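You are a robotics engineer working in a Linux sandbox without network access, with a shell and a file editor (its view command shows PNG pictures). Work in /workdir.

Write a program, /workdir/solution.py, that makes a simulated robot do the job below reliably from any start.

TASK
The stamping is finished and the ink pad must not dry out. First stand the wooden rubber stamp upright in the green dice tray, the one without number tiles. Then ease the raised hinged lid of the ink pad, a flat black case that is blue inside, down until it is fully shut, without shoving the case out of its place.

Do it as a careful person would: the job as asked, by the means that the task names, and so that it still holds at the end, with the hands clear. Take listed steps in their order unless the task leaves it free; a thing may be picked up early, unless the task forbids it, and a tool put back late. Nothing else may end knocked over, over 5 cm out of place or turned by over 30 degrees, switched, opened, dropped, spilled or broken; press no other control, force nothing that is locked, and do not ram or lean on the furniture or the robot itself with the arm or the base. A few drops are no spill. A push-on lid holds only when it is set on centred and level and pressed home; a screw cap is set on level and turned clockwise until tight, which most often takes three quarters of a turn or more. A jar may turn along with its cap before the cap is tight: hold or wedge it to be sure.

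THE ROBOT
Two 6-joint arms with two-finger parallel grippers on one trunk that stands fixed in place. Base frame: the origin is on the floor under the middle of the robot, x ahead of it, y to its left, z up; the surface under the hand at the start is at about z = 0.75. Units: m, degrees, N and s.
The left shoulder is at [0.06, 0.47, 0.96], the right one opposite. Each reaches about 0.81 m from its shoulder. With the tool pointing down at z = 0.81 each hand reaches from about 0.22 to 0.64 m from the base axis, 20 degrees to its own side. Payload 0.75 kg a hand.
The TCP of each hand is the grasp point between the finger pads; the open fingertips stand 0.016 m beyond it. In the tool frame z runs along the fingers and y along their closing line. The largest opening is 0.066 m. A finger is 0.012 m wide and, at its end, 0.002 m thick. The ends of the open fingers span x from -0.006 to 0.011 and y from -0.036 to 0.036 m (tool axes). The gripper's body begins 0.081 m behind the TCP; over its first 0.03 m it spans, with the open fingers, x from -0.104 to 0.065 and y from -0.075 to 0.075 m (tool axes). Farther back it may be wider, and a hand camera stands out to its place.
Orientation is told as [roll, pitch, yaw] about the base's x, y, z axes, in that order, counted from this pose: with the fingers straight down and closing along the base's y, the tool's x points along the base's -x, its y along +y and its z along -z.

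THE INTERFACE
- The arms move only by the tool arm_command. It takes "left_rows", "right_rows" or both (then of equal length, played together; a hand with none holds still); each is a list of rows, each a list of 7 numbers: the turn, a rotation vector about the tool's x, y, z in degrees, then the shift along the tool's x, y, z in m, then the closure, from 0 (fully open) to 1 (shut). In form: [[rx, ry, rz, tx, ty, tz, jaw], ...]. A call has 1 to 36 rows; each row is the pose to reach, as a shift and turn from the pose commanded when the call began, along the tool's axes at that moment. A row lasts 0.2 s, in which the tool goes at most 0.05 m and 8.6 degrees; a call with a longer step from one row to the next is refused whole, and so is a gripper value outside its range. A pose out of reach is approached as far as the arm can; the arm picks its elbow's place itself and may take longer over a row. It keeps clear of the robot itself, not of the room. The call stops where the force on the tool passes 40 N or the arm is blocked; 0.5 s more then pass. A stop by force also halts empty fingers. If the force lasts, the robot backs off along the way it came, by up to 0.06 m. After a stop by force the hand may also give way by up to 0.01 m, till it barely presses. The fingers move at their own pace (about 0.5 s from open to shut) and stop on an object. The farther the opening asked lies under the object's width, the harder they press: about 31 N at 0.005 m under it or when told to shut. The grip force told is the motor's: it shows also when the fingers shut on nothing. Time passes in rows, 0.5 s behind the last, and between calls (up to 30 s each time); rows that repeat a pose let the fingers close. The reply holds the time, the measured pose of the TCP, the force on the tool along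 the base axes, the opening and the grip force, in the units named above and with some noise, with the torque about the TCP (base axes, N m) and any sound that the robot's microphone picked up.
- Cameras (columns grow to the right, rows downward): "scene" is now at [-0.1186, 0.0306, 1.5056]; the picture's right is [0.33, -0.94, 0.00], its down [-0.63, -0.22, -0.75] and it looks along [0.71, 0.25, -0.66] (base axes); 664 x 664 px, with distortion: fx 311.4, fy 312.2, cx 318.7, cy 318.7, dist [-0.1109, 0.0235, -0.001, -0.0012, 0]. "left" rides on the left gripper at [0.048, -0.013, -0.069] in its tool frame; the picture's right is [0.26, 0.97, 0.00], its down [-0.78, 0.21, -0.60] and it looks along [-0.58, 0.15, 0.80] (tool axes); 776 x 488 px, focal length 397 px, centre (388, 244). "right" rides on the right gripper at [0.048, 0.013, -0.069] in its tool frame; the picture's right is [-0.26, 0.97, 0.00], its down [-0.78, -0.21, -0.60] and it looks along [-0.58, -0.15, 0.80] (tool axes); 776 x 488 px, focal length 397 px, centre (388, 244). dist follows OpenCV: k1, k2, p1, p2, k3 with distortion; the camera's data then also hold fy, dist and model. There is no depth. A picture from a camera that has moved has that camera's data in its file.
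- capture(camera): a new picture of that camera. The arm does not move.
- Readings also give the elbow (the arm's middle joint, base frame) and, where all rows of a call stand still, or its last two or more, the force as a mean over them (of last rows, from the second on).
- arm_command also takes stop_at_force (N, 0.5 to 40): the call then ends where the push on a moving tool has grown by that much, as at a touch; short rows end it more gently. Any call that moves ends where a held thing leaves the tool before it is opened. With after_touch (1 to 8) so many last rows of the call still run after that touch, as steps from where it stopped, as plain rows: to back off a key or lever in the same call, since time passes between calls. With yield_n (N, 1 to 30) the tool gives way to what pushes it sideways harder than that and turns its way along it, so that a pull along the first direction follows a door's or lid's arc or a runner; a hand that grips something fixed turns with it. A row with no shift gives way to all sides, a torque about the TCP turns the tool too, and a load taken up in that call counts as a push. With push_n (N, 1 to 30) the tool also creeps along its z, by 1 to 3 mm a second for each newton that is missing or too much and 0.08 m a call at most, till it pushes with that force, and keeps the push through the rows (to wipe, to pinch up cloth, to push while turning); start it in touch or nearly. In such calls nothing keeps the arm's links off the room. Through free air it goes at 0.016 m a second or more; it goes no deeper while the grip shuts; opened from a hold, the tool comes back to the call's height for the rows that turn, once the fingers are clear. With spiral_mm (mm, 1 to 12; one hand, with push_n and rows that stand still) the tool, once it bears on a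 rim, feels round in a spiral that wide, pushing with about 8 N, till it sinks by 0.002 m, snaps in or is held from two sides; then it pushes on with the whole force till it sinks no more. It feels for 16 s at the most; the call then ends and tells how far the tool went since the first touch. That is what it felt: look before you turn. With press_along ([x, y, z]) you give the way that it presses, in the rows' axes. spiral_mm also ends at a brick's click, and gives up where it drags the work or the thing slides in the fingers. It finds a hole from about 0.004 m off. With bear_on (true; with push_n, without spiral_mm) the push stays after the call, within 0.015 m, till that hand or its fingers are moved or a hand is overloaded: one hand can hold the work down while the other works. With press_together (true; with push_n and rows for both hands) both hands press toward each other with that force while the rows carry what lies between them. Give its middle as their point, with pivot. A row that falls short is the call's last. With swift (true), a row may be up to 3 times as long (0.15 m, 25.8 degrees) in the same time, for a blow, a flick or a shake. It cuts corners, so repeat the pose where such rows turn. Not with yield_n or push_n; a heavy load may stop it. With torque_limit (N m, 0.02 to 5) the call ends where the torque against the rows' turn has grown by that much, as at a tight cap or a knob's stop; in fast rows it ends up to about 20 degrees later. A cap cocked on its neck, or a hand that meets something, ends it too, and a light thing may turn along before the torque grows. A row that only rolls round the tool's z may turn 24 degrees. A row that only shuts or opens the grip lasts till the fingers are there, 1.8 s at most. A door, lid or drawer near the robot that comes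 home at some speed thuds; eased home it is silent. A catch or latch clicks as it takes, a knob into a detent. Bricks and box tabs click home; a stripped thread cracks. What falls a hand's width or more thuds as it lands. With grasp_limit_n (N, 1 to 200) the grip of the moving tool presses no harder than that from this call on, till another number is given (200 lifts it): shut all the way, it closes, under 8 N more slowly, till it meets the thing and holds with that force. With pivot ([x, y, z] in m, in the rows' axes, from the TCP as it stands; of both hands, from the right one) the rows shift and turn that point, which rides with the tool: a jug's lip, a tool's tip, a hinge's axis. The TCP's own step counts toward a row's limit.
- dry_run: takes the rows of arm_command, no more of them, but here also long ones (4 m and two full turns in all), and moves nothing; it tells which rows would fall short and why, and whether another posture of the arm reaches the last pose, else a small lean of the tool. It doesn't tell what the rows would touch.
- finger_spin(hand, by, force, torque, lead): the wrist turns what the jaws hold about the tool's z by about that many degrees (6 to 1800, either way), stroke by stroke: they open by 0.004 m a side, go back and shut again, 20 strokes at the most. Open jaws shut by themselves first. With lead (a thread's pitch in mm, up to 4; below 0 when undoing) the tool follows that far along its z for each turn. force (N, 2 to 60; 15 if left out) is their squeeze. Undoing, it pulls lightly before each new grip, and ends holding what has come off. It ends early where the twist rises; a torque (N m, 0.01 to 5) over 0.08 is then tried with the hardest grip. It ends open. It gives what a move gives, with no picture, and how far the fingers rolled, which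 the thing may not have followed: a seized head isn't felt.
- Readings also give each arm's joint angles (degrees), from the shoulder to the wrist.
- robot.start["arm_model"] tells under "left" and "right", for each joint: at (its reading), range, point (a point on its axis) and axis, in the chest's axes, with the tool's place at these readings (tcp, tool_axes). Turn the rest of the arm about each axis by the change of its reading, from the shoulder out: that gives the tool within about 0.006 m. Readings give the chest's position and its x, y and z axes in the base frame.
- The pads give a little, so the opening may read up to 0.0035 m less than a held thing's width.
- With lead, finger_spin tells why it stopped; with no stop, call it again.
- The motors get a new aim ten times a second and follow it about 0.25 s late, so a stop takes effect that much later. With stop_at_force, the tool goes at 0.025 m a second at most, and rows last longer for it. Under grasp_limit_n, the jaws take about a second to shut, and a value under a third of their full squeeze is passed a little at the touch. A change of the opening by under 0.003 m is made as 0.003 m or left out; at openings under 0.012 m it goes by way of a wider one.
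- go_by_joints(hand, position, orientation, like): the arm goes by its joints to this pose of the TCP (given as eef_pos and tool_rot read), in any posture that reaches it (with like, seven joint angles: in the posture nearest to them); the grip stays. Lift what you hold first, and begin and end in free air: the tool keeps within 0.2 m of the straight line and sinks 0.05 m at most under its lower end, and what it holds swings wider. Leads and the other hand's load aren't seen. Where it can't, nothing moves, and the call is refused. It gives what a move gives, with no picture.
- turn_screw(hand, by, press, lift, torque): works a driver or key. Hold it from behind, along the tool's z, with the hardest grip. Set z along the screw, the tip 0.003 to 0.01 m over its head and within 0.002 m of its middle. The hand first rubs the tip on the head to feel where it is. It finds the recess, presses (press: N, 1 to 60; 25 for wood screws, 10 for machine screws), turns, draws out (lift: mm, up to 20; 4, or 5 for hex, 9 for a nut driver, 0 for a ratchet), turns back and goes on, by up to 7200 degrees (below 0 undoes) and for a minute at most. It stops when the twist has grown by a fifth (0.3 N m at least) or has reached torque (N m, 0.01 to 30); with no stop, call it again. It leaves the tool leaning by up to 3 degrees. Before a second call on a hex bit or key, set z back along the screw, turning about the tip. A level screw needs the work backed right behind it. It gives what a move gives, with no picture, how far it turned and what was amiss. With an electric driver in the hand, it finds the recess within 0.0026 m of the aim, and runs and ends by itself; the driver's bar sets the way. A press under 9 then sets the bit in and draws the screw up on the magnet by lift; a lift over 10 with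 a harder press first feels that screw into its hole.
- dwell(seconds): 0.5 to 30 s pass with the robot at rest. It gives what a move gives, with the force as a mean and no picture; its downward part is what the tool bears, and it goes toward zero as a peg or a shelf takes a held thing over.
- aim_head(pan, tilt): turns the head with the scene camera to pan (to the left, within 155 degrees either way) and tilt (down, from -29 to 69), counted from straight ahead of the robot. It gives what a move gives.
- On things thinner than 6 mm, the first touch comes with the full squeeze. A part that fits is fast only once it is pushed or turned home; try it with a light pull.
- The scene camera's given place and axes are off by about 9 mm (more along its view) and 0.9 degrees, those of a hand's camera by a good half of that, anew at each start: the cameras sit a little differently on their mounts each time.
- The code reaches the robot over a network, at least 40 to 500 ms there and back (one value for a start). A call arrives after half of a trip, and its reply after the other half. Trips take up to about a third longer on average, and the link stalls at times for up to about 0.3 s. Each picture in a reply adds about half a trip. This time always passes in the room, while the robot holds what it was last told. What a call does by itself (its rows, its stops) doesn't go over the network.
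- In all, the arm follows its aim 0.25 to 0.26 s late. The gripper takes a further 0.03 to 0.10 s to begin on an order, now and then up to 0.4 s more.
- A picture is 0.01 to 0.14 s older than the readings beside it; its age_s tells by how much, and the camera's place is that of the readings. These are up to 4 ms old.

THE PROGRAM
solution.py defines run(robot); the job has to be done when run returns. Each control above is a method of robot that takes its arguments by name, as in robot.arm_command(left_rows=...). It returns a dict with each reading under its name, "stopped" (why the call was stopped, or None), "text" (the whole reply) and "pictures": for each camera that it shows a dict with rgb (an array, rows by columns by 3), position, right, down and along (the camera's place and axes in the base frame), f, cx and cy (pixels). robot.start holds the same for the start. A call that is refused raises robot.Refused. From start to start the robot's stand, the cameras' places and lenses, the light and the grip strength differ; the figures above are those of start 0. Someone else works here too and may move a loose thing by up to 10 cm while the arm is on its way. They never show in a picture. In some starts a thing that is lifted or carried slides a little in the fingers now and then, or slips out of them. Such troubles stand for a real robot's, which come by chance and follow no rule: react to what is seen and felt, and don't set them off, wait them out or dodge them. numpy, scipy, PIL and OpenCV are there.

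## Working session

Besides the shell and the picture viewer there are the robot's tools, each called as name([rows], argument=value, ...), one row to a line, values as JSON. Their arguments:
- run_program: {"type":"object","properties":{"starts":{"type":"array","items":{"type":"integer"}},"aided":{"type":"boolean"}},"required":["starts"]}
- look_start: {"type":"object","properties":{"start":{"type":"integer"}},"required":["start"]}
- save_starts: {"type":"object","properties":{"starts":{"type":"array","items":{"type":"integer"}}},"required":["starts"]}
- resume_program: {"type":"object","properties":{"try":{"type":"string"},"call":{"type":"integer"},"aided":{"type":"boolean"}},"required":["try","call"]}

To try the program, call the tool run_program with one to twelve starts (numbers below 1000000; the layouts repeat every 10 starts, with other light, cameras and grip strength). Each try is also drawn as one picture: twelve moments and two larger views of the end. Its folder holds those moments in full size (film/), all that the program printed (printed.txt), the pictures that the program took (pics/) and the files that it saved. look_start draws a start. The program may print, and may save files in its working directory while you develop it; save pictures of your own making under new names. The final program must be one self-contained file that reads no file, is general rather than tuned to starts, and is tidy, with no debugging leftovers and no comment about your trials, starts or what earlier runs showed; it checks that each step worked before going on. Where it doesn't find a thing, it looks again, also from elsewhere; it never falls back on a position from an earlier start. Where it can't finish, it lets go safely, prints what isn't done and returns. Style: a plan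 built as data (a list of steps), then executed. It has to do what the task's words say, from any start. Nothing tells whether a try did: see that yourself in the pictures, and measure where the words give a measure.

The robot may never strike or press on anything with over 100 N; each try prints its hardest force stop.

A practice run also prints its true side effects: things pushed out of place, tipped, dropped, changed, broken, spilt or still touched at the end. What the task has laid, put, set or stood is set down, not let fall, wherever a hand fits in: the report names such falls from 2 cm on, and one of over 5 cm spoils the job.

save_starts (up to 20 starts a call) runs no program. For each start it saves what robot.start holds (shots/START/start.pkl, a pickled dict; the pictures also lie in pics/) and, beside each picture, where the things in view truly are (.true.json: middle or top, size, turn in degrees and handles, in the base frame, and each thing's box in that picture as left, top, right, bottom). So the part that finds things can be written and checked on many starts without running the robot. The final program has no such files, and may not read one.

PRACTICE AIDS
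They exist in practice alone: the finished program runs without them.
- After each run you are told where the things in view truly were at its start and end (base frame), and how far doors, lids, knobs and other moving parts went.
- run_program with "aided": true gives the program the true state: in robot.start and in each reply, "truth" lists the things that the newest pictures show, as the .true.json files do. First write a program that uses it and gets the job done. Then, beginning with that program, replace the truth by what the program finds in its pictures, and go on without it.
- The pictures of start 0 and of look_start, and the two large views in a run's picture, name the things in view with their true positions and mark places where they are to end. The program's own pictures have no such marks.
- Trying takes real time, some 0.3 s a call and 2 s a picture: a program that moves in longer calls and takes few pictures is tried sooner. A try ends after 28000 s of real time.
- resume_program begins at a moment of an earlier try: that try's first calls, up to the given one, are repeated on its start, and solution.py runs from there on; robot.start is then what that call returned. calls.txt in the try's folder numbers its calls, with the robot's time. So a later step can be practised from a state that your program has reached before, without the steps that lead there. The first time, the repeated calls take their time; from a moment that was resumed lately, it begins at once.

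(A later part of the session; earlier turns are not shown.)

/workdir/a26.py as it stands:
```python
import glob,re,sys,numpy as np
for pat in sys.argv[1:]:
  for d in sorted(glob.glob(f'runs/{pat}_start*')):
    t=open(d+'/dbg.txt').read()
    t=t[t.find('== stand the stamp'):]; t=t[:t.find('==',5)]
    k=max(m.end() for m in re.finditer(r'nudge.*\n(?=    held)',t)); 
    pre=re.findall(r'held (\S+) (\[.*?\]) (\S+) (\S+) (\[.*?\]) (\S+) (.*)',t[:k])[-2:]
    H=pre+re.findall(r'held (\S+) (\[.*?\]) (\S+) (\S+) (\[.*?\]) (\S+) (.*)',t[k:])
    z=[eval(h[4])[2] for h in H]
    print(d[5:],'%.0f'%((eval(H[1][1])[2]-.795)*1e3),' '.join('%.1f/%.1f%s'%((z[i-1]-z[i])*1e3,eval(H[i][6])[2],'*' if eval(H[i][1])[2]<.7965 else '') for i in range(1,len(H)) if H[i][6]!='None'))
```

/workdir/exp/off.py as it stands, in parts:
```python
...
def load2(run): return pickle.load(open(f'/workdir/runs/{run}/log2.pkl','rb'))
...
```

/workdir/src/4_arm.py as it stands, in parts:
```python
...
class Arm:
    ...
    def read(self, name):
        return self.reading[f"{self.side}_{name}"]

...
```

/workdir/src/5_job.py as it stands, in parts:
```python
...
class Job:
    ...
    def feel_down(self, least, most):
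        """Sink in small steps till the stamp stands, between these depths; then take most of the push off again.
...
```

run_program(starts=[51,52,53,54,55,56], aided=true)

```text
start 51: the program ran to its end; ended at 536 s after 223 calls; force stops 0; side effects: none; picture: runs/027_start51/film.png
truly, at the start (base frame, m): rubber stamp middle [0.32, -0.09, 0.801], turned 0.0 degrees; dice tray top [0.35, 0.12, 0.756], turned -2.0 degrees; ink pad lid middle [0.32, -0.036, 0.792], turned to 111.3 degrees (shut 0.0, open 150.0); dice tray middle [0.35, 0.12, 0.769], turned 0.0 degrees; blue die middle [0.611, 0.127, 0.759], turned -83.0 degrees; blue die middle [0.612, 0.108, 0.759], turned -86.0 degrees; ink pad middle [0.32, -0.09, 0.756], turned 0.0 degrees; pen cap middle [0.601, 0.224, 0.756], turned 77.0 degrees; folded card leaf middle [0.601, 0.253, 0.764], turned to 0.6 degrees (shut -50.0, open 120.0); dice tower middle [0.33, -0.56, 0.865], turned -90.0 degrees; folded card middle [0.608, 0.251, 0.75], turned -104.0 degrees; black sketch pen middle [0.609, 0.281, 0.755], turned 77.0 degrees; playing card middle [0.707, 0.116, 0.771], turned -83.0 degrees; playing card middle [0.706, 0.116, 0.77], turned -83.0 degrees; playing card middle [0.707, 0.116, 0.771], turned -83.0 degrees; playing card middle [0.706, 0.116, 0.769], turned -83.0 degrees
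truly, at the end (base frame, m): rubber stamp middle [0.381, 0.156, 0.795], turned 10.0 degrees; dice tray top [0.35, 0.12, 0.756], turned -2.0 degrees; ink pad lid middle [0.32, -0.089, 0.764], turned to -0.0 degrees (shut 0.0, open 150.0); ink pad middle [0.32, -0.089, 0.756], turned 0.0 degrees; dice tray middle [0.35, 0.12, 0.769], turned 0.0 degrees; blue die middle [0.612, 0.108, 0.759], turned -86.0 degrees; blue die middle [0.611, 0.127, 0.759], turned -83.0 degrees; card box right tab middle [0.674, -0.156, 0.76], turned to 80.0 degrees (shut 90.0, open 95.0); card box tongue middle [0.694, -0.136, 0.769], turned to -7.0 degrees (shut 0.0, open 95.0); card box flap middle [0.693, -0.135, 0.758], turned to 37.0 degrees (shut 0.0, open 90.0); pen cap middle [0.601, 0.224, 0.756], turned 77.0 degrees
truly, parts that move: ink pad lid turns from 0 (shut) to 150 (open) degrees: 111.3 at the start, -0 to 111.4 on the way, -0 at the end; folded card leaf turns from -50 (shut) to 120 (open) degrees: 0.6 at the start, 0.6 to 0.6 on the way, 0.6 at the end; card box tongue turns from 0 (shut) to 95 (open) degrees: -7 at the start, -7 to -7 on the way, -7 at the end; card box right tab turns from 90 (shut) to 95 (open) degrees: 80 at the start, 80 to 80 on the way, 80 at the end; card box flap turns from 0 (shut) to 90 (open) degrees: 37 at the start, 37 to 37 on the way, 37 at the end
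# FAKE pad [-28.  13.]
Could not measure the ink pad: the ink pad has been moved meanwhile
# FAKE stamp [26. 10.]
# FAKE slip
Could not carry the stamp over the tray: the stamp's knob is not between the fingers
# FAKE tray [ 7. 18.]
# stamp stand the stamp in the tray [0.381, 0.156, 0.795] 10.0 0
# FAKE pad [-72.  30.]
Could not put a finger on each side of the lid: the ink pad is no longer where it was seen
The stamp stands in the tray and the ink pad is shut.

start 52: the program ran to its end; ended at 524 s after 228 calls; force stops 0; side effects: none; picture: runs/027_start52/film.png
truly, at the start (base frame, m): rubber stamp middle [0.37, -0.14, 0.801], turned 0.0 degrees; dice tray top [0.4, 0.07, 0.756], turned -2.0 degrees; ink pad lid middle [0.37, -0.086, 0.792], turned to 111.3 degrees (shut 0.0, open 150.0); dice tray middle [0.4, 0.07, 0.769], turned 0.0 degrees; ink pad middle [0.37, -0.14, 0.756], turned 0.0 degrees; dice tower middle [0.38, -0.61, 0.865], turned -90.0 degrees
truly, at the end (base frame, m): rubber stamp middle [0.386, 0.077, 0.795], turned 13.0 degrees; dice tray top [0.4, 0.07, 0.756], turned -2.0 degrees; ink pad lid middle [0.37, -0.138, 0.764], turned to -0.0 degrees (shut 0.0, open 150.0); ink pad middle [0.37, -0.137, 0.756], turned 1.0 degrees; dice tray middle [0.4, 0.07, 0.769], turned 0.0 degrees; blue die middle [0.662, 0.058, 0.759], turned -86.0 degrees; blue die middle [0.661, 0.077, 0.759], turned -83.0 degrees; card box right tab middle [0.724, -0.206, 0.76], turned to 80.0 degrees (shut 90.0, open 95.0); card box tongue middle [0.744, -0.186, 0.769], turned to -7.0 degrees (shut 0.0, open 95.0); card box flap middle [0.743, -0.185, 0.758], turned to 37.0 degrees (shut 0.0, open 90.0)
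truly, parts that move: ink pad lid turns from 0 (shut) to 150 (open) degrees: 111.3 at the start, -0 to 111.4 on the way, -0 at the end; folded card leaf turns from -50 (shut) to 120 (open) degrees: 0.6 at the start, 0.6 to 0.6 on the way, 0.6 at the end; card box right tab turns from 90 (shut) to 95 (open) degrees: 80 at the start, 80 to 80 on the way, 80 at the end; card box tongue turns from 0 (shut) to 95 (open) degrees: -7 at the start, -7 to -7 on the way, -7 at the end; card box flap turns from 0 (shut) to 90 (open) degrees: 37 at the start, 37 to 37 on the way, 37 at the end
# FAKE pad [-11.  71.]
Could not measure the ink pad: the ink pad has been moved meanwhile
# FAKE stamp [ 13. -64.]
Could not grip the stamp: the stamp is no longer where it was seen
# FAKE slip
Could not carry the stamp over the tray: the stamp's knob is not between the fingers
# FAKE tray [-32.  -3.]
# FAKE pad [24. -1.]
The stamp stands in the tray and the ink pad is shut.

start 53: the program ran to its end; ended at 555 s after 225 calls; force stops 0; side effects: none; picture: runs/027_start53/film.png
truly, at the start (base frame, m): rubber stamp middle [0.37, -0.09, 0.801], turned 0.0 degrees; dice tray top [0.4, 0.12, 0.756], turned -2.0 degrees; ink pad lid middle [0.37, -0.036, 0.792], turned to 111.3 degrees (shut 0.0, open 150.0); dice tray middle [0.4, 0.12, 0.769], turned 0.0 degrees; ink pad middle [0.37, -0.09, 0.756], turned 0.0 degrees; blue die middle [0.662, 0.108, 0.759], turned -85.0 degrees; blue die middle [0.661, 0.127, 0.759], turned -82.0 degrees; pen cap middle [0.65, 0.224, 0.756], turned 77.0 degrees; folded card leaf middle [0.651, 0.253, 0.764], turned to 0.6 degrees (shut -50.0, open 120.0); folded card middle [0.658, 0.251, 0.75], turned -104.0 degrees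; black sketch pen middle [0.659, 0.281, 0.755], turned 77.0 degrees; playing card middle [0.757, 0.116, 0.771], turned -83.0 degrees; playing card middle [0.756, 0.116, 0.77], turned -83.0 degrees; playing card middle [0.756, 0.116, 0.766], turned -83.0 degrees; playing card middle [0.756, 0.117, 0.765], turned -83.0 degrees; playing card middle [0.755, 0.117, 0.761], turned -83.0 degrees
truly, at the end (base frame, m): rubber stamp middle [0.407, 0.118, 0.795], turned 7.0 degrees; dice tray top [0.4, 0.12, 0.756], turned -2.0 degrees; ink pad lid middle [0.37, -0.089, 0.764], turned to -0.0 degrees (shut 0.0, open 150.0); ink pad middle [0.37, -0.089, 0.756], turned 0.0 degrees; dice tray middle [0.4, 0.12, 0.769], turned 0.0 degrees; blue die middle [0.662, 0.108, 0.759], turned -85.0 degrees; blue die middle [0.661, 0.127, 0.759], turned -82.0 degrees; card box right tab middle [0.724, -0.156, 0.76], turned to 80.0 degrees (shut 90.0, open 95.0); card box tongue middle [0.744, -0.136, 0.769], turned to -7.0 degrees (shut 0.0, open 95.0); card box flap middle [0.743, -0.135, 0.758], turned to 37.0 degrees (shut 0.0, open 90.0)
truly, parts that move: ink pad lid turns from 0 (shut) to 150 (open) degrees: 111.3 at the start, -0 to 111.3 on the way, -0 at the end; folded card leaf turns from -50 (shut) to 120 (open) degrees: 0.6 at the start, 0.6 to 0.6 on the way, 0.6 at the end; card box right tab turns from 90 (shut) to 95 (open) degrees: 80 at the start, 80 to 80 on the way, 80 at the end; card box tongue turns from 0 (shut) to 95 (open) degrees: -7 at the start, -7 to -7 on the way, -7 at the end; card box flap turns from 0 (shut) to 90 (open) degrees: 37 at the start, 37 to 37 on the way, 37 at the end
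# FAKE pad [ 23. -32.]
Could not measure the ink pad: the ink pad has been moved meanwhile
# FAKE stamp [-22.  13.]
# FAKE slip
Could not carry the stamp over the tray: the stamp's knob is not between the fingers
# FAKE tray [-28.  24.]
Could not carry the stamp over the tray: the tray is no longer where it was seen
# FAKE pad [-81.  23.]
Could not put a finger on each side of the lid: the ink pad is no longer where it was seen
The stamp stands in the tray and the ink pad is shut.

start 54: the program ran to its end; ended at 739 s after 278 calls; force stops 1, the hardest at 40 N; side effects: none; picture: runs/027_start54/film.png
truly, at the start (base frame, m): rubber stamp middle [0.37, -0.04, 0.801], turned 0.0 degrees; dice tray top [0.4, 0.17, 0.756], turned -2.0 degrees; ink pad lid middle [0.37, 0.014, 0.792], turned to 111.3 degrees (shut 0.0, open 150.0); ink pad middle [0.37, -0.04, 0.756], turned 0.0 degrees; dice tray middle [0.4, 0.17, 0.769], turned 0.0 degrees; dice tower middle [0.38, -0.51, 0.865], turned -90.0 degrees; blue die middle [0.662, 0.158, 0.759], turned -86.0 degrees; blue die middle [0.661, 0.177, 0.759], turned -83.0 degrees
truly, at the end (base frame, m): rubber stamp middle [0.351, 0.145, 0.795], turned 6.0 degrees; dice tray top [0.4, 0.17, 0.756], turned -2.0 degrees; ink pad lid middle [0.371, -0.032, 0.764], turned to -0.0 degrees (shut 0.0, open 150.0); ink pad middle [0.371, -0.032, 0.756], turned 2.0 degrees; dice tray middle [0.4, 0.17, 0.769], turned 0.0 degrees; blue die middle [0.662, 0.158, 0.759], turned -86.0 degrees; blue die middle [0.661, 0.177, 0.759], turned -83.0 degrees; card box right tab middle [0.724, -0.106, 0.76], turned to 80.0 degrees (shut 90.0, open 95.0); card box tongue middle [0.744, -0.086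, 0.769], turned to -7.0 degrees (shut 0.0, open 95.0); card box flap middle [0.743, -0.085, 0.758], turned to 37.0 degrees (shut 0.0, open 90.0)
truly, parts that move: ink pad lid turns from 0 (shut) to 150 (open) degrees: 111.3 at the start, -0 to 111.5 on the way, -0 at the end; card box right tab turns from 90 (shut) to 95 (open) degrees: 80 at the start, 80 to 80 on the way, 80 at the end; card box tongue turns from 0 (shut) to 95 (open) degrees: -7 at the start, -7 to -7 on the way, -7 at the end; card box flap turns from 0 (shut) to 90 (open) degrees: 37 at the start, 37 to 37 on the way, 37 at the end; folded card leaf turns from -50 (shut) to 120 (open) degrees: 0.6 at the start, 0.6 to 0.6 on the way, 0.6 at the end
# FAKE pad [-21. -17.]
Could not measure the ink pad: the ink pad has been moved meanwhile
# FAKE stamp [ 12. -26.]
# FAKE slip
Could not carry the stamp over the tray: the stamp's knob is not between the fingers
# FAKE tray [-7. 33.]
Could not carry the stamp over the tray: the arm stopped: out of reach
Could not get clear: the arm stopped: out of reach
# FAKE pad [96. 12.]
Could not put a finger on each side of the lid: the arm stopped: out of reach
Could not get clear: the arm stopped: out of reach
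Could not find the lid: the arm stopped: out of reach
Could not get clear: the arm stopped: out of reach
Could not find the lid: the arm stopped: out of reach
Could not get clear: the arm stopped: out of reach
# heard ease the lid down thud 603.9
Could not ease the lid down: the arm stopped: stopped in row 25 (right hand): the force on the tool passed its limit at 40 N (the readings are from after the stop); the commanded pose is now the measured one
The stamp stands in the tray and the ink pad is shut.

start 55: the program ran to its end; ended at 539 s after 244 calls; force stops 0; side effects: none; picture: runs/027_start55/film.png
truly, at the start (base frame, m): rubber stamp middle [0.32, -0.09, 0.801], turned 0.0 degrees; dice tray top [0.35, 0.12, 0.756], turned -2.0 degrees; ink pad lid middle [0.32, -0.036, 0.792], turned to 111.3 degrees (shut 0.0, open 150.0); dice tray middle [0.35, 0.12, 0.769], turned 0.0 degrees; ink pad middle [0.32, -0.09, 0.756], turned 0.0 degrees; blue die middle [0.611, 0.127, 0.759], turned -82.0 degrees; blue die middle [0.612, 0.108, 0.759], turned -85.0 degrees; pen cap middle [0.6, 0.224, 0.756], turned 77.0 degrees; folded card leaf middle [0.601, 0.253, 0.764], turned to 0.6 degrees (shut -50.0, open 120.0); folded card middle [0.608, 0.251, 0.75], turned -104.0 degrees; dice tower middle [0.33, -0.56, 0.865], turned -90.0 degrees; black sketch pen middle [0.609, 0.281, 0.755], turned 77.0 degrees; card box right tab middle [0.674, -0.156, 0.76], turned to 80.0 degrees (shut 90.0, open 95.0); card box tongue middle [0.694, -0.136, 0.769], turned to -7.0 degrees (shut 0.0, open 95.0); card box flap middle [0.693, -0.135, 0.758], turned to 37.0 degrees (shut 0.0, open 90.0); playing card middle [0.707, 0.116, 0.771],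 turned -83.0 degrees
truly, at the end (base frame, m): rubber stamp middle [0.383, 0.132, 0.795], turned 5.0 degrees; dice tray top [0.35, 0.12, 0.756], turned -2.0 degrees; ink pad lid middle [0.32, -0.089, 0.764], turned to -0.0 degrees (shut 0.0, open 150.0); ink pad middle [0.32, -0.088, 0.756], turned 0.0 degrees; dice tray middle [0.35, 0.12, 0.769], turned 0.0 degrees; blue die middle [0.612, 0.108, 0.759], turned -85.0 degrees; blue die middle [0.611, 0.127, 0.759], turned -82.0 degrees; card box right tab middle [0.674, -0.156, 0.76], turned to 80.0 degrees (shut 90.0, open 95.0); card box tongue middle [0.694, -0.136, 0.769], turned to -7.0 degrees (shut 0.0, open 95.0); card box flap middle [0.693, -0.135, 0.758], turned to 37.0 degrees (shut 0.0, open 90.0); pen cap middle [0.6, 0.224, 0.756], turned 77.0 degrees
truly, parts that move: ink pad lid turns from 0 (shut) to 150 (open) degrees: 111.3 at the start, -0 to 111.4 on the way, -0 at the end; folded card leaf turns from -50 (shut) to 120 (open) degrees: 0.6 at the start, 0.6 to 0.6 on the way, 0.6 at the end; card box right tab turns from 90 (shut) to 95 (open) degrees: 80 at the start, 80 to 80 on the way, 80 at the end; card box tongue turns from 0 (shut) to 95 (open) degrees: -7 at the start, -7 to -7 on the way, -7 at the end; card box flap turns from 0 (shut) to 90 (open) degrees: 37 at the start, 37 to 37 on the way, 37 at the end
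# FAKE pad [-53.  20.]
Could not measure the ink pad: the ink pad has been moved meanwhile
# FAKE stamp [70. 66.]
Could not grip the stamp: the stamp is no longer where it was seen
# FAKE slip
Could not carry the stamp over the tray: the stamp's knob is not between the fingers
# FAKE tray [-34. -25.]
Could not carry the stamp over the tray: the tray is no longer where it was seen
# FAKE pad [ 27. -35.]
Could not put a finger on each side of the lid: the ink pad is no longer where it was seen
The stamp stands in the tray and the ink pad is shut.

start 56: the program ran to its end; ended at 569 s after 218 calls; force stops 0; side effects: none; picture: runs/027_start56/film.png
truly, at the start (base frame, m): rubber stamp middle [0.37, -0.14, 0.801], turned 0.0 degrees; dice tray top [0.4, 0.07, 0.756], turned -2.0 degrees; ink pad lid middle [0.37, -0.086, 0.792], turned to 111.3 degrees (shut 0.0, open 150.0); dice tray middle [0.4, 0.07, 0.769], turned 0.0 degrees; ink pad middle [0.37, -0.14, 0.756], turned 0.0 degrees; dice tower middle [0.38, -0.61, 0.865], turned -90.0 degrees; card box right tab middle [0.724, -0.206, 0.76], turned to 80.0 degrees (shut 90.0, open 95.0); card box tongue middle [0.744, -0.186, 0.769], turned to -7.0 degrees (shut 0.0, open 95.0); card box flap middle [0.743, -0.185, 0.758], turned to 37.0 degrees (shut 0.0, open 90.0); card box middle [0.774, -0.227, 0.76], turned -144.0 degrees; blue die middle [0.661, 0.077, 0.759], turned -82.0 degrees; blue die middle [0.662, 0.058, 0.759], turned -85.0 degrees; pen cap middle [0.65, 0.174, 0.756], turned 77.0 degrees; folded card leaf middle [0.651, 0.203, 0.764], turned to 0.6 degrees (shut -50.0, open 120.0); folded card middle [0.658, 0.201, 0.75], turned -104.0 degrees; black sketch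 pen middle [0.659, 0.231, 0.755], turned 77.0 degrees
truly, at the end (base frame, m): rubber stamp middle [0.436, 0.074, 0.795], turned 5.0 degrees; dice tray top [0.4, 0.07, 0.756], turned -2.0 degrees; ink pad lid middle [0.37, -0.138, 0.764], turned to -0.0 degrees (shut 0.0, open 150.0); ink pad middle [0.37, -0.138, 0.756], turned 1.0 degrees; dice tray middle [0.4, 0.07, 0.769], turned 0.0 degrees; blue die middle [0.662, 0.058, 0.759], turned -85.0 degrees; blue die middle [0.661, 0.077, 0.759], turned -82.0 degrees; card box right tab middle [0.724, -0.206, 0.76], turned to 80.0 degrees (shut 90.0, open 95.0)
truly, parts that move: ink pad lid turns from 0 (shut) to 150 (open) degrees: 111.3 at the start, -0 to 111.3 on the way, -0 at the end; card box right tab turns from 90 (shut) to 95 (open) degrees: 80 at the start, 80 to 80 on the way, 80 at the end; card box tongue turns from 0 (shut) to 95 (open) degrees: -7 at the start, -7 to -7 on the way, -7 at the end; card box flap turns from 0 (shut) to 90 (open) degrees: 37 at the start, 37 to 37 on the way, 37 at the end; folded card leaf turns from -50 (shut) to 120 (open) degrees: 0.6 at the start, 0.6 to 0.6 on the way, 0.6 at the end
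# FAKE pad [-15.  28.]
Could not measure the ink pad: the ink pad has been moved meanwhile
# FAKE stamp [34.  5.]
# FAKE slip
Could not carry the stamp over the tray: the stamp's knob is not between the fingers
# FAKE tray [-22.  31.]
Could not carry the stamp over the tray: the tray is no longer where it was seen
# FAKE pad [-31.   8.]
The stamp stands in the tray and the ink pad is shut.
```

```bash
cd /workdir
python3 a26.py 027; sed -n '/== find the lid/,$p' runs/027_start54/dbg.txt | cut -c1-190 | sed 's/others.*//' | awk '!/nudge/ || NR%3==0' | head -70; sed -n '/== stand the stamp/,/== see that the stamp/p' runs/027_start51/dbg.txt | grep -v nudge | cut -c1-170 | tail -8
```

```text
027_start51 28 15.7/4.5 3.1/4.2 1.7/5.2 4.8/4.5 5.7/3.6 1.9/5.2 4.1/4.7 2.2/6.1 0.6/7.5 0.8/7.7 0.5/9.2
027_start52 26 11.5/5.3 5.3/5.2 5.0/4.4 2.0/4.9 4.0/4.8 3.2/5.0 4.6/5.7 0.3/7.1 0.9/7.7*
027_start53 24 14.4/5.0 7.1/3.4 2.1/4.6 2.7/5.3 7.2/4.5 1.7/5.7 0.1/7.1 0.9/7.7
027_start54 22 15.3/4.8 4.8/4.1 2.7/5.1 7.0/4.2 2.5/4.3 2.5/5.4 0.1/6.5 -0.1/8.5
027_start55 31 12.8/4.7 2.8/4.6 4.7/4.1 3.4/4.5 3.2/5.0 4.4/5.0 3.6/5.2 4.2/4.7 2.8/6.1 0.1/8.2*
027_start56 24 16.5/4.4 3.4/4.6 3.3/4.8 4.8/4.6 3.8/5.0 2.6/4.7 4.5/5.1* 0.5/7.0* 0.3/8.9*
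== find the lid 215.8 [0.351, 0.145, 0.795] 0
  locate_pad OK sup 0.98 n 321 off [ 1.4 -1.9 -6.2] rot [0.  0.  0.5] skew [-0.5 -3.2  3.6] lid 110.8 111.5 
== put a finger on each side of the lid 222.0 [0.351, 0.145, 0.795] 0
TROUBLE the arm stopped: out of reach
== find the lid 228.9 [0.351, 0.145, 0.795] 0
TROUBLE the arm stopped: out of reach
== find the lid 232.4 [0.351, 0.145, 0.795] 0
TROUBLE the arm stopped: out of reach
== find the lid 236.5 [0.351, 0.145, 0.795] 0
  locate_pad FAIL sup 0.23 n 40 off [107.8   5.6   5.5] rot [0.  0.  0.3] skew [ 0.  -3.5  4.2] lid 10.5 111.5 
  locate_pad OK sup 0.99 n 171 off [ 2.1 -0.9 -5.6] rot [0.  0.  0.5] skew [-1.1 -3.5  3.6] lid 110.6 111.5 
== put a finger on each side of the lid 244.1 [0.351, 0.145, 0.795] 0
  track_pad OK sup 0.99 n 356 off [ 2.  -5.5 -7.7] rot [0.  0.  0.5] skew [-1.1 -2.9  3.6] lid 111.2 111.5 
  track_pad OK sup 0.99 n 364 off [ 1.8 -5.5 -7.7] rot [0.  0.  0.5] skew [-0.8 -2.9  3.8] lid 111.0 111.5 
    nudge 188 269.4 [1.1 0.4 2.6] [ 0.2 -0.1  0.1] sh 2.17 -1.32 el 0.42 -0.08 tip -14.7 56.9 lid 111.5 pad [0.37, -0.04, 0.756] 0.0
== tip the lid onto the lower finger 273.1 [0.351, 0.145, 0.795] 0
    nudge 191 275.9 [ 1.1  2.  11.7] [ 1.  -0.6  0. ] sh 2.27 -0.02 el 0.07 -0.08 tip -17.9 66.0 lid 111.5 pad [0.37, -0.04, 0.756] 0.0
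    nudge 194 285.1 [-0.   0.7  1.4] [0.1 0.1 0. ] sh 2.06 -0.13 el 0.39 -0.08 tip -2.3 59.4 lid 104.0 pad [0.37, -0.04, 0.756] 0.0
  track_pad OK sup 0.93 n 460 off [ 2.4 -2.1 -5.7] rot [0.  0.  0.5] skew [-0.1 -2.8  4.3] lid 91.5 92.7 
    nudge 201 297.9 [-0.5  0.5 -0.3] [0.1 0.4 0.2] sh 2.06 -0.02 el 0.47 -0.08 tip 25.2 50.2 lid 79.9 pad [0.37, -0.04, 0.756] 0.0
  track_pad OK sup 0.83 n 347 off [ 8.4 -2.  -8. ] rot [0.  0.  0.5] skew [-0.6 -3.   4.7] lid 68.9 68.4 
    nudge 209 318.2 [-1.3  0.  -1.7] [ 0.2  0.2 -0.1] sh 2.14 0.16 el 0.26 -0.08 tip 41.6 36.0 lid 40.0 pad [0.37, -0.04, 0.756] 0.0
== ease the lid down 326.8 [0.351, 0.145, 0.795] 0
  track_pad OK sup 0.82 n 176 off [ 5.7 -2.8 -8.6] rot [0.  0.  0.5] skew [-3.2 -2.1  4.4] lid 22.6 19.8 
  track_pad OK sup 0.87 n 143 off [ 8.9 -1.8 -9.4] rot [0.  0.  0.5] skew [-3.2 -2.   4.1] lid 12.5 10.9 
  track_pad OK sup 0.70 n 118 off [ 7.5 -1.4 -9.2] rot [0.  0.  0.5] skew [-3.4 -1.9  4. ] lid 10.7 6.8 
  track_pad OK sup 0.68 n 118 off [  7.9  -1.4 -10. ] rot [0.  0.  0.5] skew [-3.5 -1.7  4.4] lid 8.7 4.7 
TROUBLE the arm stopped: stopped in row 25 (right hand): the force on the tool passed its limit at 40 N (the readings are from after the stop); the commanded pose is now the measured one
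== find the lid 724.6 [0.351, 0.145, 0.795] 0
  locate_pad OK sup 0.97 n 189 off [  1.5 -25.6  -7.3] rot [0.  0.  0.8] skew [-8.9 -3.3  2.2] lid 7.5 -0.0 
== see that the lid is shut 729.3 [0.351, 0.145, 0.795] 0
  locate_pad OK sup 0.96 n 172 off [ 4.7 -1.6 -5.1] rot [0.  0.  0.6] skew [-0.4 -4.2  2.3] lid -2.0 -0.0 
== move the hand clear 733.5 [0.351, 0.145, 0.795] 0
    held 176.8 [0.382, 0.15, 0.806] 13 10.0 [0.3886, 0.1407, 0.8225] 0.0284 [2.34, 4.21, 5.2]
    held 178.9 [0.382, 0.149, 0.802] 13 10.0 [0.3886, 0.1403, 0.8184] 0.0284 [0.94, 2.34, 4.71]
    held 180.9 [0.382, 0.15, 0.8] 13 10.0 [0.3892, 0.1412, 0.8162] 0.0284 [0.32, 0.31, 6.12]
    held 183.0 [0.383, 0.151, 0.799] 12 10.0 [0.3896, 0.1417, 0.8156] 0.0284 [-6.69, -13.6, 7.5]
    held 185.0 [0.383, 0.152, 0.799] 11 10.0 [0.3902, 0.1429, 0.8148] 0.0284 [4.03, 7.43, 7.73]
    held 187.0 [0.383, 0.152, 0.798] 10 10.0 [0.3907, 0.1436, 0.8143] 0.0284 [1.3, 2.31, 9.24]
    held 188.9 [0.382, 0.149, 0.797] 9 10.0 [0.3904, 0.1412, 0.8128] 0.0281 None
== see that the stamp stands in the tray 200.9 [0.381, 0.156, 0.795] 0
```

```bash
cd /workdir && python3 - <<'EOF'
exec(open('exp/off.py').read())
L=load2('027_start54')
n=0
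for i,e in enumerate(L):
    if e[0]=='call' and 'out of reach' in e[4].get('text',''):
        r=e[4]; n+=1
        print(i,e[1],len(e[3]['right_rows']),r['right_eef_pos'],r['right_tool_rot'],r['right_joint angles'],[l for l in r['text'].split('\n') if 'reach' in l], list(r.keys()) if n==1 else '')
EOF
sed -n '/== grip the stamp/,/== stand the stamp/p' runs/027_start51/dbg.txt | grep -v nudge | cut -c1-150 | sed 's/others.*//' | tail -16
```

```text
118 carry the stamp over the tray 23 [0.3535, 0.1735, 0.9182] [4.8, -34.8, 55.7] [65.8, 63.7, 0.0, 18.2, -1.1, 63.0, 8.7] ['right hand out of reach, approached as far as the arm can: row 19 (row 19: the arm is stretched; short by 0.005 m and 0.0 degrees)'] ['stopped', 'text', 'clock', 'left_eef_pos', 'left_tool_rot', 'left_wrist_force', 'left_wrist_torque', 'left_gripper_width', 'left_gripper_force', 'left_joint angles', 'left_elbow', 'right_eef_pos', 'right_tool_rot', 'right_wrist_force', 'right_wrist_torque', 'right_gripper_width', 'right_gripper_force', 'right_joint angles', 'right_elbow', 'right hand out of reach, approached as far as the arm can', "right joints allow a turn about the tool's z of", 'chest position', 'chest axes', 'head pan, tilt', 'truth', 'pictures']
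120 carry the stamp over the tray 4 [0.3529, 0.1741, 0.9242] [4.8, -34.9, 55.7] [65.8, 66.3, 0.0, 12.0, -1.0, 66.6, 8.6] ['right hand out of reach, approached as far as the arm can: row 2 (row 2: the arm is stretched; short by 0.011 m and 0.0 degrees)'] 
156 put a finger on each side of the lid 17 [0.4493, 0.0334, 0.8905] [1.7, -20.9, -3.6] [57.6, 65.6, 0.0, 15.3, -17.3, 87.3, 59.8] ['right hand out of reach, approached as far as the arm can: row 16 (row 16: the arm is stretched; short by 0.005 m and 1.0 degrees)'] 
158 put a finger on each side of the lid 2 [0.4495, 0.0324, 0.8855] [1.0, -20.7, -3.2] [57.6, 68.0, 0.0, 11.4, -17.4, 89.3, 59.1] ['right hand out of reach, approached as far as the arm can: row 2 (row 2: the arm is stretched; short by 0.01 m and 0.0 degrees)'] 
159 find the lid 3 [0.4475, 0.0295, 0.8865] [0.2, -20.3, -3.1] [57.6, 66.5, 0.0, 14.2, -17.4, 89.0, 59.3] ['right hand out of reach, approached as far as the arm can: row 2 (row 2: the arm is stretched; short by 0.009 m and 0.0 degrees)'] 
161 find the lid 3 [0.4465, 0.0283, 0.8902] [0.0, -20.2, -3.0] [57.7, 65.8, 0.0, 14.8, -17.4, 89.3, 59.3] ['right hand out of reach, approached as far as the arm can: row 2 (row 2: the arm is stretched; short by 0.008 m and 0.0 degrees)'] 
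162 find the lid 2 [0.4455, 0.028, 0.9014] [0.4, -20.4, -3.1] [57.7, 66.0, 0.0, 12.3, -17.5, 91.1, 58.7] ['right hand out of reach, approached as far as the arm can: row 2 (row 2: the arm is stretched; short by 0.01 m and 0.0 degrees)'] 
165 find the lid 4 [0.4443, 0.0267, 0.91] [0.3, -20.4, -3.0] [57.7, 65.6, 0.0, 11.4, -17.5, 92.4, 58.2] ['right hand out of reach, approached as far as the arm can: row 1 (row 1: the arm is stretched; short by 0.016 m and 0.0 degrees)'] 
== carry the stamp over the tray 108.8 [0.321, -0.093, 0.801] 0
    held 110.3 [0.321, -0.093, 0.801] 0 0.0 [0.3291, -0.0991, 0.9069] 0.0 None
TROUBLE the stamp's knob is not between the fingers
== find the tray 117.3 [0.321, -0.093, 0.801] 0
  tray [364.  111.3 751.4] [0.  0.  0.2] [0.35, 0.12, 0.756]
== find the stamp 121.5 [0.321, -0.093, 0.801] 0
  locate_stamp OK sup 1.00 n 61 off [ 4.9 -4.6 -7.6] rot [  -2.    -2.5 -178.7] skew [ 3.  -1.   3.1] lid 0.0 111.3 
== grip the stamp 125.3 [0.321, -0.093, 0.801] 0
  locate_stamp OK sup 0.78 n 88 off [ 8.8 -3.2 -8.4] rot [  -4.7   -4.1 -177.5] skew [ 3.  -1.   3.1] lid 0.0 111.3 
  locate_stamp OK sup 0.84 n 123 off [ 8.4 -6.6 -7.9] rot [  -3.9   -3.  -176.7] skew [ 3.  -1.   3.1] lid 0.0 111.3 
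  locate_stamp OK sup 0.94 n 160 off [ 8.5 -7.8 -7.6] rot [  -3.    -1.9 -177.3] skew [ 3.  -1.   3.1] lid 0.0 111.3 
    held 149.2 [0.321, -0.094, 0.801] 0 0.0 [0.3299, -0.1002, 0.8197] 0.0284 [6.84, 11.23, -2.77]
== carry the stamp over the tray 149.2 [0.321, -0.094, 0.801] 0
    held 152.2 [0.321, -0.096, 0.889] 10 2.0 [0.328, -0.1032, 0.9083] 0.0284 None
    held 157.9 [0.386, 0.147, 0.904] 12 9.0 [0.3924, 0.1387, 0.9211] 0.0284 [-15.99, -31.11, -4.44]
== stand the stamp in the tray 157.9 [0.386, 0.147, 0.904] 12
```

```bash
cd /workdir && ls && cat build.sh && wc -l src/*.py && cat src/1_head.py src/2_models.py
```

```text
__pycache__
a1.py
a10.py
a11.py
a12.py
a13.py
a14.py
a15.py
a16.py
a17.py
a18.py
a19.py
a2.py
a20.py
a21.py
a22.py
a23.py
a24.py
a25.py
a26.py
a3.py
a4.py
a5.py
a6.py
a7.py
a8.py
a9.py
build.sh
exp
fing.pkl
mont.py
pics
rep.py
runs
shots
solution.py
src
src_v1
start0
summ.py
view
#!/bin/bash
# build.sh [dbg [extra.py]]
cd /workdir; cat src/[1-9]_*.py > solution.py
[ "$1" = dbg ] && cat exp/dbg.py >> solution.py
[ -n "$2" ] && cat $2 >> solution.py
python3 -m py_compile solution.py && wc -l solution.py
  108 src/1_head.py
   63 src/2_models.py
  248 src/3_vision.py
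  152 src/4_arm.py
  358 src/5_job.py
   63 src/6_plan.py
  992 total
"""Stand the rubber stamp in the green dice tray, then ease the ink pad's lid shut.

Things are found by fitting the outlines of simple solid models to colour edges in the
pictures. The head camera gives rough places; the hand camera, calibrated on the fingers
that it sees, gives places relative to the hand. Lengths are in m, angles in degrees.
"""
from copy import copy
from dataclasses import dataclass, replace
from functools import cached_property
from itertools import product

import cv2
import numpy as np
from numpy.linalg import norm
from scipy.ndimage import map_coordinates
from scipy.optimize import least_squares
from scipy.spatial.transform import Rotation


class Trouble(Exception):
    """A step did not work."""


# ---------------------------------------------------------------- geometry

X, Y, Z = np.eye(3)


def turn(vector):
    return Rotation.from_rotvec(vector, degrees=True).as_matrix()


def turn_vector(matrix):
    return Rotation.from_matrix(matrix).as_rotvec(degrees=True)


def unit(vector):
    return vector / np.maximum(norm(vector, axis=-1, keepdims=True), 1e-12)


def bearing(vector):
    return np.degrees(np.arctan2(vector[1], vector[0]))


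def angle_between(a, b):
    return np.degrees(np.arccos(np.clip(unit(a) @ unit(b), -1, 1)))


@dataclass(frozen=True)
class Pose:
    place: np.ndarray
    axes: np.ndarray
    lid: float = 0.0

    def carry(self, points):
        """From this pose's own axes to the outer ones."""
        return np.asarray(points) @ self.axes.T + self.place

    def local(self, points):
        return (np.asarray(points) - self.place) @ self.axes

    def shifted(self, shift):
        return replace(self, place=self.place + shift)

    def __matmul__(self, inner):
        return Pose(self.carry(inner.place), self.axes @ inner.axes, inner.lid)

    @property
    def inverse(self):
        return Pose(-self.place @ self.axes, self.axes.T)

    def twist_to(self, other):
        """The shift and the turn that lead to the other pose, in the outer axes."""
        return np.r_[other.place - self.place, turn_vector(other.axes @ self.axes.T)]

    def twisted(self, twist):
        return Pose(self.place + twist[:3], turn(twist[3:]) @ self.axes)

    def way_through(self, waypoints, stride, swing):
        """Poses along straight lines, no farther apart than that shift and that turn."""
        poses = []
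        for start, end in zip([self, *waypoints], waypoints):
            twist = start.twist_to(end)
            count = int(np.ceil(max(norm(twist[:3]) / stride, norm(twist[3:]) / swing, 1)))
            poses += [start.twisted(twist * k / count) for k in range(1, count + 1)]
        return poses


ORIGIN = Pose(np.zeros(3), np.eye(3))


def box(xs, ys, zs):
    return np.array(list(product(xs, ys, zs)), float)


def rounded_box(xs, ys, zs, radius):
    """A box whose edges are cut back as if rounded."""
    corners = box(xs, ys, zs)
    inward = np.sign(corners.mean(0) - corners) * radius
    return np.vstack([corners + inward * cut for cut in (*(1 - np.eye(3)), *(0.3 + 0.7 * np.eye(3)))])


def lathe(profile):
    """Rings of points about the z axis, from (height, radius) pairs."""
    angles = np.radians(np.arange(0, 360, 15))
    return np.array([[r * np.cos(a), r * np.sin(a), z] for z, r in profile for a in angles])


# ---------------------------------------------------------------- what the things look like

@dataclass(frozen=True)
class Layer:
    """Convex parts of one colour, and parts that may stand in front of them."""
    colour: str
    parts: list
    blockers: list


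TABLE = 0.75
WIDEST = 0.066  # the gripper's opening

# The ink pad's axes: from the middle of the blue face, x along the hinge, y toward it, z up.
PAD_HEIGHT = 0.009
HINGE = np.array([0, 0.0365, 0])
BLUE_FACE = box((-0.051, 0.051), (-0.0317, 0.0317), [0])
CASE = rounded_box((-0.056, 0.056), (-0.0366, 0.0366), (-0.0062, -0.003), 0.001)
LID = rounded_box((-0.055, 0.055), (-0.0724, 0.001), (0.0009, 0.008), 0.0015)  # from the hinge, when shut
TAB = rounded_box((-0.015, 0.015), (-0.0775, -0.071), (0.0042, 0.007), 0.0008)

# The stamp's axes: from the middle of its knob, x along its block, z away from its foot.
KNOB_HEIGHT = 0.061
BLOCK = rounded_box((-0.031, 0.031), (-0.0147, 0.0147), (-0.055, -0.0437), 0.0023)
LABELS = [box((-0.028, 0.028), (side * 0.0135, side * 0.0147), (-0.057, -0.051)) for side in (-1, 1)]
NECK = lathe([(-0.0437, 0.0077), (-0.025, 0.007)])
KNOB = lathe([(-0.025, 0.007), (-0.005, 0.0157), (0, 0.0161), (0.005, 0.0156), (0.010, 0.0128), (0.017, 0)])

# The tray's axes: from the middle of its green floor, x along its longer side, z up.
TRAY_HEIGHT = 0.006
TRAY_FLOOR = np.array([0.216, 0.166])


def lid_pose(pad):
    return pad @ Pose(HINGE, turn(-pad.lid * X))


def ink_pad(pad):
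    lid = [lid_pose(pad).carry(part) for part in (LID, TAB)]
    return [Layer("blue", [pad.carry(BLUE_FACE)], lid), Layer("grey", [pad.carry(CASE)] + lid, [])]


def rubber_stamp(stamp):
    return [Layer("varnish", [stamp.carry(part) for part in (BLOCK, NECK, KNOB)], [stamp.carry(part) for part in LABELS])]


def tray_space(tray, margin=0.0, height=0.0):
    half = TRAY_FLOOR / 2 + margin
    return tray.carry(box((-half[0], half[0]), (-half[1], half[1]), (0, height)))


def finger_parts(gap, near, far, margin=0.0):
    """Both fingers in the tool's axes, between two distances back from their ends."""
    return [np.array([[x, side * (gap / 2 + y), 0.016 - s] for s in (near, far)
                      for x in (-0.0009 - 0.314 * s - margin, 0.0086 + 0.225 * s + margin)
                      for y in (0.074 * s - margin, 0.0022 + 0.359 * s + margin)]) for side in (-1, 1)]


def fingertips(hand):
    tips, roots = finger_parts(WIDEST, 0, 0.026), finger_parts(WIDEST, 0.024, 0.05, 0.001)
    return [Layer("grey", [hand.carry(part) for part in tips], [hand.carry(part) for part in roots])]
```

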